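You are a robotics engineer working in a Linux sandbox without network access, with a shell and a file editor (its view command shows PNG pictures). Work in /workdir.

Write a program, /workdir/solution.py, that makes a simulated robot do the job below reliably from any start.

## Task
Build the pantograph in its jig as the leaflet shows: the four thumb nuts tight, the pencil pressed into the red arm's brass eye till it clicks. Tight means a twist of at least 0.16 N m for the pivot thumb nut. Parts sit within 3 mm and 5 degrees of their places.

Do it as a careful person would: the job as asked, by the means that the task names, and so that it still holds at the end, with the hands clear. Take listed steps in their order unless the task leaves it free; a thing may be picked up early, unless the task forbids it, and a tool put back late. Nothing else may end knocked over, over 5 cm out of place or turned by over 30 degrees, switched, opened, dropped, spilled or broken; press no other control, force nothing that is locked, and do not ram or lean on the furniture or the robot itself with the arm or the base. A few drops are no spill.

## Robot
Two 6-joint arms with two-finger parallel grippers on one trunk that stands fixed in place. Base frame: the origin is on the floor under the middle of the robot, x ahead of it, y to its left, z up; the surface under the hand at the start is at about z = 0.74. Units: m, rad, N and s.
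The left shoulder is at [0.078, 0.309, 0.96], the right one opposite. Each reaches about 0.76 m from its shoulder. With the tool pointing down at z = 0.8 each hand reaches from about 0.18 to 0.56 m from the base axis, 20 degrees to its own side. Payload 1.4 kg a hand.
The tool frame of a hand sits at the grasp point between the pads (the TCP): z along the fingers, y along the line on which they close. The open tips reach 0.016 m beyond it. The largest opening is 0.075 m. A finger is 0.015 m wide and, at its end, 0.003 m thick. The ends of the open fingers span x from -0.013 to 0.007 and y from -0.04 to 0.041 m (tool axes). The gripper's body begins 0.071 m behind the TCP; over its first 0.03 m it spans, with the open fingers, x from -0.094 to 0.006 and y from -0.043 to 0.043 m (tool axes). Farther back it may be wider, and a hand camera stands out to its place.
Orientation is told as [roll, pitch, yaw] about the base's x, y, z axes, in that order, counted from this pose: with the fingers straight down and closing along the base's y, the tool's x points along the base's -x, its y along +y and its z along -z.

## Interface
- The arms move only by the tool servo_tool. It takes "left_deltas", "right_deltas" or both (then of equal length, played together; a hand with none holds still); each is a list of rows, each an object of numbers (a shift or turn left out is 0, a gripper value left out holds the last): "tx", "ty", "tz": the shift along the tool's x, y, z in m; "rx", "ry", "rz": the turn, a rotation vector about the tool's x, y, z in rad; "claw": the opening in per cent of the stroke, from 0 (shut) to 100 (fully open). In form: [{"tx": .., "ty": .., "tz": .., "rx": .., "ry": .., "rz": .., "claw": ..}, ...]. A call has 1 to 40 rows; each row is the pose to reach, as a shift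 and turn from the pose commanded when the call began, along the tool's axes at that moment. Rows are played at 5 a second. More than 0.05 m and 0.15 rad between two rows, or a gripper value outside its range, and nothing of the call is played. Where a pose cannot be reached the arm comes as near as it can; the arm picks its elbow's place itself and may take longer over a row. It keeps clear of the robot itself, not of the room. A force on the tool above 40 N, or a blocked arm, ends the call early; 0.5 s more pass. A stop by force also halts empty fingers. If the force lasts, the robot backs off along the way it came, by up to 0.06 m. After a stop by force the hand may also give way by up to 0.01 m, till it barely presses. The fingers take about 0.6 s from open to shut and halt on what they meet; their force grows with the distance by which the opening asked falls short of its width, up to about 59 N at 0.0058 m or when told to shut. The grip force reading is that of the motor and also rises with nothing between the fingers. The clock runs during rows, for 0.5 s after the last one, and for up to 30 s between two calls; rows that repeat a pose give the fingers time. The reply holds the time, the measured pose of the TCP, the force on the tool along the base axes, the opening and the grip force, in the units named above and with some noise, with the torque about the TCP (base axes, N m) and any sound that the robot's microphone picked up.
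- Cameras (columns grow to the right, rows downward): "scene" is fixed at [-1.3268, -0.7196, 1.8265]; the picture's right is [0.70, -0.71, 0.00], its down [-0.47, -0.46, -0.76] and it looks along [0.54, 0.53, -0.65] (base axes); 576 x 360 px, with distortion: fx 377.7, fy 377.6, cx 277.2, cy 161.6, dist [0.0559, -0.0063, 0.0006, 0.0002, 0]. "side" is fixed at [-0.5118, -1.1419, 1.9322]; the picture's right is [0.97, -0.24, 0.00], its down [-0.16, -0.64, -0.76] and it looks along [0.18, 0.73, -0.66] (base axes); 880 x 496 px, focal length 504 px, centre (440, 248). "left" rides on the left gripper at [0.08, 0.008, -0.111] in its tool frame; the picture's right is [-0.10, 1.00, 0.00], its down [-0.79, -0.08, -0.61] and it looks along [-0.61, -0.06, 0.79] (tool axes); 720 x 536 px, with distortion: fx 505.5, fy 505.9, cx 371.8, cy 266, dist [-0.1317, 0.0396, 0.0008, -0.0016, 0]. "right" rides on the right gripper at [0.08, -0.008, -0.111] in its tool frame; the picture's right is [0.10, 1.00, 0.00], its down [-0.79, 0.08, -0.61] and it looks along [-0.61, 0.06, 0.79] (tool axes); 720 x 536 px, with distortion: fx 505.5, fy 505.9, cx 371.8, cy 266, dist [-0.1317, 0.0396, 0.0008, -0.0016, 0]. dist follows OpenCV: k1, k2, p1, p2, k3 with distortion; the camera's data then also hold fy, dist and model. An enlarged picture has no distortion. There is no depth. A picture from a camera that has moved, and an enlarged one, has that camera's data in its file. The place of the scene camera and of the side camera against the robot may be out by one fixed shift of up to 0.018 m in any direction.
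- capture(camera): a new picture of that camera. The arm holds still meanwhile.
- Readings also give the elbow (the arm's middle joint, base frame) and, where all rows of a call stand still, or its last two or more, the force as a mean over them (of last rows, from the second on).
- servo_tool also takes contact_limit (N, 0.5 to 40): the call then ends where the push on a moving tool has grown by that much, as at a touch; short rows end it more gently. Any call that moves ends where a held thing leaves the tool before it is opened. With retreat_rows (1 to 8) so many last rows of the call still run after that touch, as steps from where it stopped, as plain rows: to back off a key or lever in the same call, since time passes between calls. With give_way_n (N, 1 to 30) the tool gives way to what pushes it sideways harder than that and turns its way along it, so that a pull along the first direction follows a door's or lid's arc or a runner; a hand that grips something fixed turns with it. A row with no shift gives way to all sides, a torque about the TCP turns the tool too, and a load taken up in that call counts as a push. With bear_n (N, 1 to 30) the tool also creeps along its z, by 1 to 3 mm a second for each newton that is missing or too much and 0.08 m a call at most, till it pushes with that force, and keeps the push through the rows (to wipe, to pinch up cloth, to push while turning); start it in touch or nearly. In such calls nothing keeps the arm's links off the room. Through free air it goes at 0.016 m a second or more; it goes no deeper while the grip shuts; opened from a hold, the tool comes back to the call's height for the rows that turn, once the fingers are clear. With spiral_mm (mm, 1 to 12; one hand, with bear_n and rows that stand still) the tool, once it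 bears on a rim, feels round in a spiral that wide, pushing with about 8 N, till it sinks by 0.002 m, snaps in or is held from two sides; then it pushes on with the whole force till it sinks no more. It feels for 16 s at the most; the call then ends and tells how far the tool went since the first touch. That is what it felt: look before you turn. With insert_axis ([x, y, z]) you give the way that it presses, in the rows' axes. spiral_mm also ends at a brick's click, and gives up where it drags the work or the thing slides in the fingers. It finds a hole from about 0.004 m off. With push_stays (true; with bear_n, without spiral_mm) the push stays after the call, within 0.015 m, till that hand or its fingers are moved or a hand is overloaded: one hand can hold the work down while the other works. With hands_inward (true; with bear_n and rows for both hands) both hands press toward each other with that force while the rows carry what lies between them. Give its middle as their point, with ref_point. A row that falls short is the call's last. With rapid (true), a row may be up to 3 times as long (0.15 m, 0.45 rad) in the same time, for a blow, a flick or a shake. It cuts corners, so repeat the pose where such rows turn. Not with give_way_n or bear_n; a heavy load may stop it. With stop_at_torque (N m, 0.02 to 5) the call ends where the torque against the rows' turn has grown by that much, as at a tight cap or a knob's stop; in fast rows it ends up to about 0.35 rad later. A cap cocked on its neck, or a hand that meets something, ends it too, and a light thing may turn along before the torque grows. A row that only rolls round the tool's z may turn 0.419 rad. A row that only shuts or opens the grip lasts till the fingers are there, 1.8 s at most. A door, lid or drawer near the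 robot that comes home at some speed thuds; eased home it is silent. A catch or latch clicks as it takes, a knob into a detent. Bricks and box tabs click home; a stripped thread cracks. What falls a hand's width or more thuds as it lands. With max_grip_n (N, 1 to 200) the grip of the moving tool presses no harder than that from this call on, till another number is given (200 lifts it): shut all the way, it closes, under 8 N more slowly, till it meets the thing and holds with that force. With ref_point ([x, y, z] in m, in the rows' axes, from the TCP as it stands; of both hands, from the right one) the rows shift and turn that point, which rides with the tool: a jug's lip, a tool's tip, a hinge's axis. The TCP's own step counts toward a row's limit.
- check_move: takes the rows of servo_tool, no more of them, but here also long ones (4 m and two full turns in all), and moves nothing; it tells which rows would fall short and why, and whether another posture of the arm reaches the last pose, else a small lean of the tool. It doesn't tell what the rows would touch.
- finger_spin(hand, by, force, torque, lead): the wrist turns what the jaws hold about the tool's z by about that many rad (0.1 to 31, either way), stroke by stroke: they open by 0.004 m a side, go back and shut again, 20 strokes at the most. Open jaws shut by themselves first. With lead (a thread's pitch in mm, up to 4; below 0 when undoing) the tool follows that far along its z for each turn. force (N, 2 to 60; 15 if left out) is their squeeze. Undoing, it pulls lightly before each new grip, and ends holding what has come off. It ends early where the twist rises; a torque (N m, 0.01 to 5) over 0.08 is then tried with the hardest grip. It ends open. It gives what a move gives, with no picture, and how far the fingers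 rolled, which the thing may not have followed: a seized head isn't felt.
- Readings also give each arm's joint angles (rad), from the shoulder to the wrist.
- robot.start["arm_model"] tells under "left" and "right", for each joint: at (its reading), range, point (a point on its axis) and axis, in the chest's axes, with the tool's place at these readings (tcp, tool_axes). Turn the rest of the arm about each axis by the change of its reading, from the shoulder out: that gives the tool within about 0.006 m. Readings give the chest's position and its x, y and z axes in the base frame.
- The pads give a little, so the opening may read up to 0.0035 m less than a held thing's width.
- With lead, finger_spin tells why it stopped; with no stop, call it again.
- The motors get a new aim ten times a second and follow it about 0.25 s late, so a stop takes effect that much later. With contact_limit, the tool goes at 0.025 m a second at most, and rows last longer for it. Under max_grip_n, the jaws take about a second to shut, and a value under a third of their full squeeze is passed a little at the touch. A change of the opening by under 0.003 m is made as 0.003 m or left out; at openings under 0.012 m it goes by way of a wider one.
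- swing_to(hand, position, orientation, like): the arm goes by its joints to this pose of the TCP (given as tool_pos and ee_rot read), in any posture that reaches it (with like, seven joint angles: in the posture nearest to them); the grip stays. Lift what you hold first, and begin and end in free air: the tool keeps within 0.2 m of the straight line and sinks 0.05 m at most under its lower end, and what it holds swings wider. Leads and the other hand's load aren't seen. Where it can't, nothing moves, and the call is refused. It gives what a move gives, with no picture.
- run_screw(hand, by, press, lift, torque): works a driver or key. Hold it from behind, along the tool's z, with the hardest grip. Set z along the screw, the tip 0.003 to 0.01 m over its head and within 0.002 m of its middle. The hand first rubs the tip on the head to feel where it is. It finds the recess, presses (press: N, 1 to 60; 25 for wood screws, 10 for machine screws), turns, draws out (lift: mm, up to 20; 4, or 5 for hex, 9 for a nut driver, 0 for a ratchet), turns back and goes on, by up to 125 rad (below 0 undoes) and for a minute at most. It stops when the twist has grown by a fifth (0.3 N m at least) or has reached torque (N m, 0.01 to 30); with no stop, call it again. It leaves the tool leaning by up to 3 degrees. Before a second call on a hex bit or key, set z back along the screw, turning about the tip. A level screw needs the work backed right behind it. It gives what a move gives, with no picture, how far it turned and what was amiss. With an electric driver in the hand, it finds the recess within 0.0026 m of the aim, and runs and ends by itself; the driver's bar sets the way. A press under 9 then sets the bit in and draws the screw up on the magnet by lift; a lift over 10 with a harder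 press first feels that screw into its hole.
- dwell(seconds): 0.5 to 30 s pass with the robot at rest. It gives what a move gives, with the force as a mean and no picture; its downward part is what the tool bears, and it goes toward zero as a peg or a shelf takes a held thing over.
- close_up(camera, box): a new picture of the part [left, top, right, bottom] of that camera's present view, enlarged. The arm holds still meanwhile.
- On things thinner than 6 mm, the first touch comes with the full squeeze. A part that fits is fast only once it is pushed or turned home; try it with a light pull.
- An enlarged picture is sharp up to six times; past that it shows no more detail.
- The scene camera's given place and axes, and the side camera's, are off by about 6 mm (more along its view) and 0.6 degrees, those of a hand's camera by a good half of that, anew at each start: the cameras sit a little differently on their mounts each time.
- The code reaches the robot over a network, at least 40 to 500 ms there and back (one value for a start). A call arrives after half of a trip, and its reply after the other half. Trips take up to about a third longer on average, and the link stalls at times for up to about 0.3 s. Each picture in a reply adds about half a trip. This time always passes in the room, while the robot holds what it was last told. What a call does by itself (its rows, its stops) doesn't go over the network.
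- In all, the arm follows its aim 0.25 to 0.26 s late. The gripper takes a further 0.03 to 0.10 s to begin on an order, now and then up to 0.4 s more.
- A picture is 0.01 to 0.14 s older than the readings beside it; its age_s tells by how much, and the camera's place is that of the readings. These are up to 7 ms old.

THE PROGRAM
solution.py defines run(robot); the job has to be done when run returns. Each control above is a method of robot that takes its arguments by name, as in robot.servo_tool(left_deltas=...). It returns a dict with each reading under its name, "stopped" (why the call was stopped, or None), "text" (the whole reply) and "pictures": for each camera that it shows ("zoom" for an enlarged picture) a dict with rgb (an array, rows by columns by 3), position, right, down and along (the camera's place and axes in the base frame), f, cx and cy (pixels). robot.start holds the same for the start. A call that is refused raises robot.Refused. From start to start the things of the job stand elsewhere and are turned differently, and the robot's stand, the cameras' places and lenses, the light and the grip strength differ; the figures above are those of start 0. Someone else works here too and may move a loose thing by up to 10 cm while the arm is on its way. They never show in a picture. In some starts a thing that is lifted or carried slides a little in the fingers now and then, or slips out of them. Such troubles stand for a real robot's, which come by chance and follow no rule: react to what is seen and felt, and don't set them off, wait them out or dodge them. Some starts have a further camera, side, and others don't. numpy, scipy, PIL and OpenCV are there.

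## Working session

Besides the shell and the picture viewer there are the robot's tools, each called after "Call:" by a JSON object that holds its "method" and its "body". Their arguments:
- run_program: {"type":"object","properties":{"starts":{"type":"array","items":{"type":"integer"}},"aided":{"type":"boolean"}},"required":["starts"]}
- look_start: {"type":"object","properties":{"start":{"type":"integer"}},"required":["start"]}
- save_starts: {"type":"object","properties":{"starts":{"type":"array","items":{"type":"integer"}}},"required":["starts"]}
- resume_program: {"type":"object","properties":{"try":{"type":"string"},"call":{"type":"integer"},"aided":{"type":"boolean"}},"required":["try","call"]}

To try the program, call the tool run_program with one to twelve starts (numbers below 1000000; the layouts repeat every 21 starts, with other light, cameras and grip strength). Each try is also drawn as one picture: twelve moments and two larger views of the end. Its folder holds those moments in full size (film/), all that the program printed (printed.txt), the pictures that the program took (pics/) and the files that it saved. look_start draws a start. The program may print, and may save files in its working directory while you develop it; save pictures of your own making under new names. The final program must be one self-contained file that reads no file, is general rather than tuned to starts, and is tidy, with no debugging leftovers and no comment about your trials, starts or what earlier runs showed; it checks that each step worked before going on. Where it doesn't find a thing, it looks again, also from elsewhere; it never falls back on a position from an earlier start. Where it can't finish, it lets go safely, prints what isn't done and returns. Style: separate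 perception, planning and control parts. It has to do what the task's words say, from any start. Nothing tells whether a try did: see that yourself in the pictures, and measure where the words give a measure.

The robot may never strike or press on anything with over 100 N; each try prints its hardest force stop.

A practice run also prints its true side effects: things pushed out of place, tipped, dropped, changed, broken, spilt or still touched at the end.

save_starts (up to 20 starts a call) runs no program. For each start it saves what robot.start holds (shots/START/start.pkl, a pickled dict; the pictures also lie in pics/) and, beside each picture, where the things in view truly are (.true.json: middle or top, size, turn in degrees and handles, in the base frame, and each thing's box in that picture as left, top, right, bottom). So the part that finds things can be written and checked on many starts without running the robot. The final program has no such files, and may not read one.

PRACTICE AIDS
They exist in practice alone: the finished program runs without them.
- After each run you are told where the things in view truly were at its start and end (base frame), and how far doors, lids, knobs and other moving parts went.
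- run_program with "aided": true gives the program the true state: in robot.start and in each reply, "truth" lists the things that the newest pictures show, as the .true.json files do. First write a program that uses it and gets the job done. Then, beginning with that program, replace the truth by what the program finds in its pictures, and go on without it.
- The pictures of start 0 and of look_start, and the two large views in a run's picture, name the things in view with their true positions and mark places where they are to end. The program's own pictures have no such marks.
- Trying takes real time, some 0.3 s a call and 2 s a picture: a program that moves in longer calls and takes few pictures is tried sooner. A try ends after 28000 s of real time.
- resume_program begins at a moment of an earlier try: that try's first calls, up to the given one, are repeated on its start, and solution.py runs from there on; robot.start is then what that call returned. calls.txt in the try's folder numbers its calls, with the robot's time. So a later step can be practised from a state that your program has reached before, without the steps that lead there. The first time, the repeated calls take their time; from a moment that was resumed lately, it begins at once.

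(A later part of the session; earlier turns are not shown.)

```bash
cd /workdir; ls; wc -l src/*.py dev/*.py; cat solution.py
```

```text
dev
dump.py
m1.png
m2.png
m3.png
mont.py
pics
rot.py
runs
shots
solution.py
src
start0
   149 src/10_geometry.py
   150 src/15_shapes.py
    82 src/20_things.py
   100 src/25_robot.py
   162 src/30_vision.py
    72 src/35_jig.py
   215 src/40_parts.py
    80 src/45_calibration.py
   182 src/50_scene.py
    56 src/60_terrain.py
    63 src/62_grasps.py
   116 src/64_planner.py
   184 src/70_arm.py
   156 src/80_worker.py
    27 src/85_skills.py
    11 dev/an1.py
    11 dev/an2.py
    15 dev/an3.py
    46 dev/base0.py
     3 dev/build.py
    24 dev/cal1.py
    48 dev/cal2.py
    54 dev/cal3.py
    54 dev/cal4.py
    32 dev/cal5.py
    14 dev/d1.py
    18 dev/d2.py
    17 dev/d3.py
    27 dev/dbg.py
    36 dev/dims.py
    13 dev/f1.py
    14 dev/f2.py
    32 dev/f3.py
    50 dev/f4.py
    30 dev/geo.py
    71 dev/h.py
    13 dev/j1.py
    33 dev/j2.py
    19 dev/j3.py
    10 dev/jigfit0.py
    63 dev/jigfit1.py
    66 dev/k0.py
    26 dev/k1.py
    20 dev/kin0.py
    11 dev/lay.py
     3 dev/lib.py
    10 dev/p1.py
  1813 dev/panto.py
    21 dev/stiff.py
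    27 dev/t1.py
    32 dev/t2.py
    27 dev/t3.py
    39 dev/t4.py
    15 dev/t5.py
    18 dev/t6.py
    14 dev/t7.py
    14 dev/t8.py
     8 dev/v1.py
  4716 total
exec(open('/workdir/dev/h.py').read())
def run(robot):
    spy,w=restore(robot,'/workdir/runs/017_start1/ck_held.pkl'); S=w.scene; ims=[]
    try:
        arm=w.arms[0]; seat=nearest_alike('pivot post',S.jig@LEAFLET[0][2].place,arm.pose@arm.hold)
        for v in range(5):
         out=[]
         for signs in ((1,1),(-1,1),(1,-1),(-1,-1))*(2 if v else 1):
            block = arm.held.shape.pieces[0]
            low = block.centre + block.half * (*signs, -1)
            a,b=seat[:3,0]*signs[0],seat[:3,1]*signs[1]; toward=unit(a+b)
            depth = S.jig[2, 3] - apply(seat, low)[2]
            tilted = turned(seat, np.cross(Z, toward) * (0.07 if v==4 else 0.12), apply(seat, low))
            over = shifted(tilted, Z * (depth-0.0015) - toward * 0.001)
            def rep(tag):
                cal=copy.deepcopy(arm.calibration); w.look(arm)
                T=arm.pose@arm.hold; d=apply(T,low)-apply(seat,low)-Z*depth
                arm.calibration=cal; d2=apply(arm.pose@arm.hold,low)-apply(seat,low)-Z*depth
                print(signs,tag,mm([d@a,d@b,d[2]]),'read',mm([d2@a,d2@b,d2[2]]),'rot',mm(rotvec(T[:3,:3]@seat[:3,:3].T)).round(),'F',np.round([-arm.force@a,-arm.force@b,arm.force[2]],1))
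            arm.move(shifted(over,Z*0.014)@inv(arm.hold)); w.look(arm); n=spy.n
            drop=arm.poise(over,low,np.r_[.5,.5,1,30,30,10]/1000); n=spy.n-n
            if v==0:
                print('tries',n,round(arm.last_settle,1),mm(drop))
                arm.work([(None,-2*Z,3)],low,drop+0.001); rep('land')
                arm.work([(None,-2*Z,1),(None,toward*4-2*Z,2),(None,toward*4-2*Z,2)],low); rep('push')
                st=[(None,toward*3-2*Z,1)]; drop=-0.001
            elif v in(1,4): st=[(None,-1.5*Z,2),(None,toward*4-1.5*Z,2),(None,toward*4-2*Z,2)]
            elif v==2: st=[(None,-1.5*Z,2)]+[(None,F-1.5*Z,k) for F in (4*a,4*b+a,4*a+b,3*toward) for k in (2,1)]
            elif v==3: st=[(None,-2*Z,3)]
            arm.work(st+[(shifted(seat, Z * 0.002), toward * (2 if v!=3 else 1) - Z * 3, 7),(seat,-Z*5,3)],low,drop+0.001)
            out.append((n,float(mm((arm.pose@arm.hold)[2,3]-seat[2,3]))))
            arm.move(shifted(arm.pose,Z*0.022),0.006)
         print(v,out)
    except Exception:
        traceback.print_exc(file=sys.stdout)
    savelog(spy)
```

```bash
cd /workdir; cat src/10_geometry.py src/15_shapes.py src/20_things.py src/25_robot.py
```

```text
import copy
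import functools
import itertools
from collections import namedtuple

import cv2
import numpy as np
from scipy.spatial import ConvexHull
from scipy.spatial.transform import Rotation

# ----------------------------------------------------------------------------
# Geometry. Poses are 4 x 4 matrices, twists are (shift, turn) in a pose's own axes.
# ----------------------------------------------------------------------------

X, Y, Z = np.eye(3)
DOWN = np.diag([-1.0, 1.0, -1.0])


def unit(v):
    v = np.asarray(v, float)
    return v / (np.linalg.norm(v, axis=-1, keepdims=True) + 1e-12)


def norm(v):
    return float(np.linalg.norm(v))


def wrap(angle, period=2 * np.pi):
    return (angle + period / 2) % period - period / 2


def rot(vector):
    return cv2.Rodrigues(np.asarray(vector, float))[0]


def rotvec(R):
    return Rotation.from_matrix(R).as_rotvec()


def rx(a):
    c, s = np.cos(a), np.sin(a)
    return np.array([[1, 0, 0], [0, c, -s], [0, s, c]])


def ry(a):
    c, s = np.cos(a), np.sin(a)
    return np.array([[c, 0, s], [0, 1, 0], [-s, 0, c]])


def rz(a):
    c, s = np.cos(a), np.sin(a)
    return np.array([[c, -s, 0], [s, c, 0], [0, 0, 1]])


def pose(t=(0, 0, 0), R=None):
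    T = np.eye(4)
    T[:3, 3] = t
    if R is not None:
        T[:3, :3] = R
    return T


def inv(T):
    return pose(-T[:3, :3].T @ T[:3, 3], T[:3, :3].T)


def apply(T, points):
    return np.asarray(points, float) @ T[:3, :3].T + T[:3, 3]


def shifted(T, shift):
    return pose(T[:3, 3] + shift, T[:3, :3])


def turned(T, vector, about):
    """T turned by a rotation vector about a point, both in the outer frame."""
    R = rot(vector)
    return pose(about + R @ (T[:3, 3] - about), R @ T[:3, :3])


def between(start, end, share):
    turn = rotvec(end[:3, :3] @ start[:3, :3].T)
    return pose(start[:3, 3] + (end - start)[:3, 3] * share, rot(turn * share) @ start[:3, :3])


def from_twist(twist):
    return pose(twist[:3], rot(twist[3:]))


def to_twist(T):
    return np.r_[T[:3, 3], rotvec(T[:3, :3])]


def adjoint(T):
    """Carries twists from T's own axes to the outer frame."""
    R = T[:3, :3]
    return np.block([[R, np.cross(T[:3, 3], R.T).T], [np.zeros((3, 3)), R]])


def spread(shift, turn):
    """Covariance of a twist from its standard deviations."""
    return np.diag(np.r_[np.ones(3) * shift, np.ones(3) * turn] ** 2)


def heading(v):
    return float(np.arctan2(v[1], v[0]))


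def level(angle):
    return np.array([np.cos(angle), np.sin(angle), 0.0])


def angle_between(a, b):
    return float(np.arccos(np.clip(unit(a) @ unit(b), -1, 1)))


def box_corners(low, high):
    return np.array(list(itertools.product(*zip(low, high))), float)


class Solid:
    """A convex body, as its corners and its faces: inside, normals @ point < offsets."""

    def __init__(self, corners):
        self.corners = np.array(corners, float)
        planes = np.unique(np.round(ConvexHull(self.corners).equations, 7), axis=0)
        self.normals, self.offsets = planes[:, :3], -planes[:, 3]
        self.middle = self.corners.mean(0)
        self.radius = np.linalg.norm(self.corners - self.middle, axis=1).max()

    def at(self, T):
        other = object.__new__(Solid)
        other.corners, other.middle, other.radius = apply(T, self.corners), apply(T, self.middle), self.radius
        other.normals = self.normals @ T[:3, :3].T
        other.offsets = self.offsets + other.normals @ T[:3, 3]
        return other

    def distance(self, points):
        """How far points lie outside at least; negative inside."""
        return (points @ self.normals.T - self.offsets).max(-1)

    def hides(self, points, eye, grow=0.0):
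        """Whether the body lies between each point and the eye."""
        room = self.offsets + grow - points @ self.normals.T
        rate = (eye - points) @ self.normals.T
        share = room / np.where(abs(rate) < 1e-12, 1e-12, rate)
        enter = np.where(rate <= -1e-12, share, 0).max(-1)
        leave = np.where(rate > -1e-12, share, 1).min(-1)
        return enter < leave
# ----------------------------------------------------------------------------
# Shapes, and the edges that they show to an eye
# ----------------------------------------------------------------------------

Edges = namedtuple("Edges", "point tangent inward colour")
ANY, DARK, LIGHT = (0, 0, 0), (-1, -1, -1), (1, 1, 1)


def join(parts):
    return Edges(*(np.concatenate(column) for column in zip(*parts)))


def some(edges, keep):
    return Edges(*(column[keep] for column in edges))


def moved(edges, T):
    R = T[:3, :3]
    return Edges(apply(T, edges.point), edges.tangent @ R.T, edges.inward @ R.T, edges.colour)


def line_edges(a, b, inward, count, colour=ANY, trim=0.1):
    """Samples of a straight edge. colour is how the inside differs from the outside, if known."""
    a, b = np.array(a, float), np.array(b, float)
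    along = np.linspace(trim, 1 - trim, count)[:, None]
    return Edges(a + (b - a) * along, *(np.tile(unit(v), (count, 1)) for v in (b - a, inward, colour)))


def outline_edges(corners, count, colour=ANY, trim=0.15):
    corners = np.array(corners, float)
    middle = corners.mean(0)
    return join([line_edges(a, b, middle - (a + b) / 2, count, colour, trim)
                 for a, b in zip(corners, np.roll(corners, -1, 0))])


def ring_edges(centre, radius, count, colour=ANY):
    a = (np.arange(count) + 0.5) / count * 2 * np.pi
    out = np.c_[np.cos(a), np.sin(a), 0 * a]
    return Edges(centre + radius * out, np.cross(Z, out), -out, np.tile(unit(colour), (count, 1)))


def square(centre, side):
    return centre + side / 2 * np.array([[-1, -1, 0], [1, -1, 0], [1, 1, 0], [-1, 1, 0]])


class Block:
    """A box about the z axis, with rounded edges."""

    def __init__(self, stuff, length, width, bottom, top, colour=ANY, rounding=0.0, creases=False):
        self.stuff = stuff
        self.centre = Z * (bottom + top) / 2
        self.half = np.array([length, width, top - bottom]) / 2
        self.colour, self.rounding, self.creases = colour, rounding, creases
        self.solid = Solid(box_corners(self.centre - self.half, self.centre + self.half))

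    def edges(self, eye):
        core, parts = self.half - self.rounding, []
        for k, a, b in itertools.product(range(3), (-1, 1), (-1, 1)):
            i, j = (k + 1) % 3, (k + 2) % 3
            axis, first, second = np.eye(3)[k], a * np.eye(3)[i], b * np.eye(3)[j]
            middle = self.centre + (first + second) * core
            facing = [(eye - middle) @ side > self.rounding for side in (first, second)]
            if facing[0] != facing[1]:
                out, colour = unit(np.cross(axis, eye - middle)), self.colour
                out *= np.sign(out @ (first + second))
            elif facing[0] and self.creases:
                out, colour = unit(first + second), ANY
            else:
                continue
            middle = middle + out * self.rounding
            inward = -out if facing[0] != facing[1] else first - second
            count = int(np.clip(core[k] / 0.001, 3, 30))
            parts.append(line_edges(middle - axis * core[k], middle + axis * core[k], inward, count, colour,
                                    min(0.25, 0.0008 / core[k])))
        return join(parts)


class Round:
    """A cylinder or cone about the z axis. ends tells which of its two rims show as edges."""

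    def __init__(self, stuff, bottom, top, lower, upper=None, colour=ANY, ends=(True, True)):
        self.stuff = stuff
        self.rims = ((bottom, lower), (top, lower if upper is None else upper))
        self.colour, self.ends = colour, ends
        self.solid = Solid(np.vstack([ring_edges(Z * z, max(r, 1e-4), 12).point for z, r in self.rims]))

    def edges(self, eye):
        (bottom, lower), (top, upper) = self.rims
        slope = (upper - lower) / (top - bottom)
        limit = (lower + slope * (eye[2] - bottom)) / max(norm(eye[:2]), 1e-6)
        parts = [line_edges(X, Y, Z, 0)]
        if abs(limit) < 1:
            for side in (-1, 1):
                out = level(heading(eye) + side * np.arccos(limit))
                parts.append(line_edges(Z * bottom + out * lower, Z * top + out * upper, -out,
                                        int(np.clip((top - bottom) / 0.0018, 1, 20)), self.colour, 0.15))
        for (z, radius), sign, shown in zip(self.rims, (-1, 1), self.ends):
            if shown:
                ring = ring_edges(Z * z, radius, int(np.clip(radius / 0.0004, 8, 36)), self.colour)
                wall = -ring.inward @ level(heading(eye)) > limit
                if (eye[2] - z) * sign > 0:
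                    parts.append(some(ring, ~wall))
                else:
                    parts.append(some(ring._replace(inward=ring.inward * 0.1 - sign * Z), wall))
        return join(parts)


class Mark:
    """A round hole or spot in a top face."""
    solid = None

    def __init__(self, centre, radius, colour=DARK):
        self.centre = np.array(centre, float)
        self.ring = ring_edges(self.centre, radius, 14, colour)

    def edges(self, eye):
        return some(self.ring, np.full(14, unit(eye - self.centre)[2] > 0.2))


def skin(solid, spacing):
    """Points all over a body's surface."""
    points = []
    for triangle in solid.corners[ConvexHull(solid.corners).simplices]:
        count = int(np.linalg.norm(triangle - np.roll(triangle, 1, 0), axis=1).max() / spacing * 1.5) + 1
        points += [np.array([i, j, count - i - j]) @ triangle / count for i in range(count + 1) for j in range(count + 1 - i)]
    points = np.vstack([solid.corners, points])
    first = np.unique(np.round(points / spacing), axis=0, return_index=True)[1]
    return points[np.union1d(first, np.arange(len(solid.corners)))]


class Shape:
    def __init__(self, *pieces):
        self.pieces = pieces
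        self.solids = [piece.solid for piece in pieces if piece.solid]
        self.corners = np.vstack([solid.corners for solid in self.solids])
        self.skin = np.vstack([skin(solid, 0.006) for solid in self.solids])
        self.middle = (self.corners.min(0) + self.corners.max(0)) / 2

    def edges(self, eye):
        parts = []
        for piece in self.pieces:
            edges = piece.edges(eye)
            for solid in self.solids:
                if solid is not piece.solid:
                    edges = some(edges, ~solid.hides(edges.point, eye, -0.0002))
            parts.append(edges)
        return join(parts)

    def at(self, T):
        return [solid.at(T) for solid in self.solids]
# ----------------------------------------------------------------------------
# The things of the job. The jig's frame lies on its top, in the tracer post's socket.
# A part's frame lies in the middle of its underside.
# ----------------------------------------------------------------------------

TABLE = 0.74
JIG_THICKNESS = 0.02
PITCH = 0.14
RISE = PITCH * np.sin(np.radians(50))
SEAT = {"tracer": np.array([0, 0, 0.0]), "left": np.array([RISE, 0.09, 0]),
        "right": np.array([RISE, -0.09, 0]), "far": np.array([2 * RISE, 0, 0]),
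        "anchor": np.array([0, 0.18, 0]), "pencil": np.array([0, -0.18, 0])}
POST_SEATS = ("far", "left", "right", "tracer")
BOARD = np.array([[RISE - 0.135, -0.215, 0], [RISE + 0.135, -0.215, 0],
                  [RISE + 0.135, 0.215, 0], [RISE - 0.135, 0.215, 0]])
SCREWS = np.array([[-0.01475, 0.09, 0], [-0.01475, -0.09, 0], [RISE + 0.12, 0.2, 0], [RISE + 0.12, -0.2, 0]])
PROP = pose((0.040, -0.146, 0), rz(np.radians(40)))
WORK_AREA = np.array([[-0.12, -0.56], [0.48, 0.54]])
CLUTTER_HEIGHT = 0.22

SHOULDER = 0.030
STUD_TOP = 0.054
ARM_THICKNESS = 0.006
NUT_HEIGHT = 0.014
REST_TOP = TABLE + 0.016


def stud(top, chamfer, tip):
    return (Round("steel", SHOULDER, top - chamfer, 0.00295, ends=(False, False)),
            Round("steel", top - chamfer, top, 0.00295, tip, ends=(False, True)))


def bar(stuff, holes):
    return Shape(Block(stuff, PITCH * (holes - 1) + 0.024, 0.018, 0, ARM_THICKNESS),
                 *(Mark((PITCH * (k - (holes - 1) / 2), 0, ARM_THICKNESS), 0.0033, ANY) for k in range(holes)))


PENCIL = (Round("gold", 0.041, 0.053, 0.008, ends=(True, False)), Round("gold", 0, 0.041, 0.004, ends=(False, False)),
          Round("gold", 0.053, 0.057, 0.008, 0.004, ends=(False, False)),
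          Round("gold", 0.057, 0.081, 0.004, ends=(False, True)))
SHAPES = {
    "pivot post": Shape(Block("black", 0.0177, 0.0177, 0.008, SHOULDER, DARK, 0.0008),
                        Round("white", 0.002, 0.008, 0.0042, 0.005, ends=(False, False)),
                        Round("white", 0, 0.002, 0.002, 0.0042, ends=(False, False)), *stud(STUD_TOP, 0.0012, 0.0018)),
    "tracer post": Shape(Block("gold", 0.0177, 0.0177, 0.008, SHOULDER, ANY, 0.0008),
                         Round("steel", 0, 0.008, 0.0001, 0.0042, ends=(False, False)), *stud(STUD_TOP, 0.0012, 0.0018)),
    "anchor block": Shape(Block("teal", 0.032, 0.032, 0, SHOULDER, ANY, 0.0008, creases=True), *stud(0.046, 0.002, 0.0016)),
    "thumb nut": Shape(Round("white", 0.0005, NUT_HEIGHT - 0.0005, 0.0127, colour=LIGHT), Mark(Z * NUT_HEIGHT, 0.0033)),
    "anchor arm": bar("yellow", 3),
    "link arm": bar("blue", 2),
    "pencil arm": bar("red", 3),
    "pencil": Shape(*PENCIL),
    "pencil in stand": Shape(*PENCIL, Block("brown", 0.044, 0.044, -0.003, 0.041)),
    "pencil stand": Shape(Block("brown", 0.044, 0.044, -0.003, 0.041)),
    "post holder": Shape(Block("brown", 0.1, 0.13, 0, 0.018)),
    "board": Shape(Block("wood", 0.27, 0.43, -JIG_THICKNESS, 0)),
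    "rail": Shape(Block("brown", 0.016, 0.06, -0.008, 0)),
    "prop": Shape(Block("brown", 0.024, 0.03, 0, 0.02, DARK)),
}
BARS = ("anchor arm", "link arm", "pencil arm")
POSTS = ("pivot post", "tracer post")


SEATED = -0.016
LOWER, UPPER, TOP = SEATED + SHOULDER + ARM_THICKNESS * np.arange(3)
Step = namedtuple("Step", "name kind place studs")


def bar_step(name, kind, height, *studs, end=None):
    first, last = SEAT[end or studs[0]], SEAT[studs[-1]]
    return Step(name, kind, pose((first + last) / 2 + Z * height, rz(heading(first - last))), studs)


LEAFLET = (
    [Step(seat, "pivot post", pose(SEAT[seat] + Z * SEATED), ()) for seat in ("far", "left", "right")],
    [Step(seat, kind, pose(SEAT[seat] + Z * SEATED), ()) for seat, kind in (("anchor", "anchor block"), ("tracer", "tracer post"))],
    [bar_step("yellow arm", "anchor arm", LOWER, "anchor", "left", "far"),
     bar_step("lower link", "link arm", LOWER, "tracer", "right")],
    [bar_step("red arm", "pencil arm", UPPER, "right", "far", end="pencil"),
     bar_step("upper link", "link arm", UPPER, "tracer", "left")],
    [Step(seat + " nut", "thumb nut", pose(SEAT[seat] + Z * TOP), (seat,)) for seat in POST_SEATS],
    [Step("pencil", "pencil", pose(SEAT["pencil"] + Z * SEATED), ())])
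# ----------------------------------------------------------------------------
# The robot: its gripper's shape and its arms' kinematics
# ----------------------------------------------------------------------------

STROKE = 0.075
FINGER_PIECES = [np.array(points) / 1000 for points in (
    [(7.3, 0, 12.8), (7.3, 2.2, 12.8), (-7, 0, 15), (-7, 3, 15), (7.5, 0, -16), (7.5, 7, -16),
     (-31, 0, -16), (-31, 6, -16)],
    [(7.5, 0, -16), (7.5, 7, -16), (-31, 0, -16), (-31, 6, -16), (8, 0, -71), (8, 24, -71), (8, 24, -55),
     (-66, 0, -50), (-66, 8, -50), (-94, 0, -66), (-94, 12, -66)])]
FINGER_SOLIDS = {side: [Solid(piece * (1, side, 1)) for piece in FINGER_PIECES] for side in (-1, 1)}
PALM = Solid(box_corners((-0.096, -0.048, -0.105), (0.010, 0.048, -0.068)))
RAIL = Solid(box_corners((-0.02, -0.075, -0.09), (0.011, 0.075, -0.066)))
WRIST = Solid(box_corners((-0.085, -0.04, -0.21), (-0.005, 0.04, -0.105)))
CAMERA_BODY = Solid(box_corners((-0.016, -0.028, -0.026), (0.016, 0.028, 0.003))).at(pose((0.08, 0, -0.111), ry(-0.657)))

HARD_RANGE = np.array([[-2.58, 3.01], [-1.53, 2.05], [0.45, 3.05], [-1.53, 1.53], [0.04, 3.1], [-2.05, 2.05]])
JOINT_RANGE = HARD_RANGE + np.outer([0.03, 0.05, 0.15, 0.04, 0.04, 0.04], [1, -1])
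LINKS = np.array([(0.02, 0, 0), (0, 0, 0.264), (-0.06, 0, 0.245), (0, 0, 0.074), (0, 0, 0), (0.044, 0, 0.1663)])
LINK_MASSES = ((1, 1.4, (0, 0, 0.13)), (2, 1.0, (-0.05, 0, 0.12)), (3, 0.45, (0, 0, 0.05)),
               (4, 0.4, (0, 0, 0)), (5, 0.8, (0, 0, 0.07)))


def fingers(opening):
    return [solid.at(pose(Y * side * opening / 2)) for side in (-1, 1) for solid in FINGER_SOLIDS[side]]


def finger_edges(opening):
    """The fingers' outer front edges and their ends, in the tool's frame."""
    parts = []
    for side in (-1, 1):
        tip, knee, bend, root = (np.array([(7.25, 1.57, 12.8), (7.3, 6.8, -16.4), (7.5, 7.2, -16.4), (7.55, 23.3, -54.9)])
                                 / 1000 + Y * opening / 2) * (1, side, 1)
        parts += [line_edges(tip, knee, -side * Y, 14, DARK, 0.08), line_edges(bend, root, -side * Y, 14, DARK, 0.12),
                  line_edges(tip, tip - side * Y * 0.002, -Z, 3, DARK, 0.3)]
    return join(parts)


def tool_turn(yaw, lean):
    """Fingers down, then leaning ahead by lean with the camera behind and low, then turned by yaw."""
    return rz(yaw) @ ry(-lean) @ DOWN


class Chain:
    """An arm's six joints, as the motors' readings have them."""

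    def __init__(self, side, shoulder):
        self.side, self.shoulder = side, np.array(shoulder, float)
        self.axes = np.array([Z * side, Y, Y, Y, X * side, Z * side])

    def frames(self, q):
        s, T, frames = self.side, pose(self.shoulder), []
        for R, link in zip((rz(s * q[0]), ry(q[1]), ry(q[2]), ry(q[3]), rx(s * (q[4] - np.pi / 2)), rz(s * q[5])), LINKS):
            frames.append(pose(T[:3, 3], T[:3, :3] @ R))
            T = pose(apply(frames[-1], link), frames[-1][:3, :3])
        return np.array(frames + [T])

    def tool(self, q):
        return self.frames(q)[6]

    def jacobian(self, q, point=(0, 0, 0)):
        """How a point of the tool shifts and turns with each joint, in the base's axes."""
        frames = self.frames(q)
        axes = np.einsum("jab,jb->ja", frames[:6, :3, :3], self.axes)
        return np.vstack([np.cross(axes, apply(frames[6], point) - frames[:6, :3, 3]).T, axes.T])

    def weight(self, q):
        """The torque of the arm's own weight on each joint."""
        frames = self.frames(q)
        axes = np.einsum("jab,jb->ja", frames[:6, :3, :3], self.axes)
        torque = np.zeros(6)
        for link, mass, centre in LINK_MASSES:
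            arm = apply(frames[link], centre) - frames[:6, :3, 3]
            torque += 9.81 * mass * (arm[:, 0] * axes[:, 1] - arm[:, 1] * axes[:, 0]) * (np.arange(6) <= link)
        return torque

    def joints(self, T):
        """Joint angles for tool poses. A pose out of reach gives a straight elbow."""
        R = T[..., :3, :3]
        wrist = T[..., :3, 3] - R @ LINKS[5] - self.shoulder
        azimuth = np.arctan2(wrist[..., 1], wrist[..., 0])
        c, s = np.cos(azimuth)[..., None], np.sin(azimuth)[..., None]
        out, across, up = c * R[..., 0, :] + s * R[..., 1, :], c * R[..., 1, :] - s * R[..., 0, :], R[..., 2, :]
        pitch = np.arctan2(out[..., 2], up[..., 2]) % (2 * np.pi)
        c, s = np.cos(pitch)[..., None], np.sin(pitch)[..., None]
        first, last = c * out - s * up, s * out + c * up
        roll, spin = np.arctan2(-across[..., 2], last[..., 2]), np.arctan2(-first[..., 1], first[..., 0])
        r = np.hypot(wrist[..., 0], wrist[..., 1]) - LINKS[0, 0] - LINKS[3, 2] * np.sin(pitch)
        z = wrist[..., 2] - LINKS[3, 2] * np.cos(pitch)
        upper, lower = LINKS[1, 2], norm(LINKS[2])
        bend = np.arccos(np.clip((r * r + z * z - upper ** 2 - lower ** 2) / (2 * upper * lower), -1, 1))
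        shoulder = np.arctan2(r, z) - np.arctan2(lower * np.sin(bend), upper + lower * np.cos(bend))
        elbow = bend + np.arctan2(-LINKS[2, 0], LINKS[2, 2])
        return np.stack([self.side * azimuth, shoulder, elbow, pitch - shoulder - elbow,
                         self.side * roll + np.pi / 2, self.side * spin], -1)


def joint_room(q):
    """How far the joints are from their nearest limit."""
    return np.minimum(q - JOINT_RANGE[:, 0], JOINT_RANGE[:, 1] - q).min(-1)
```

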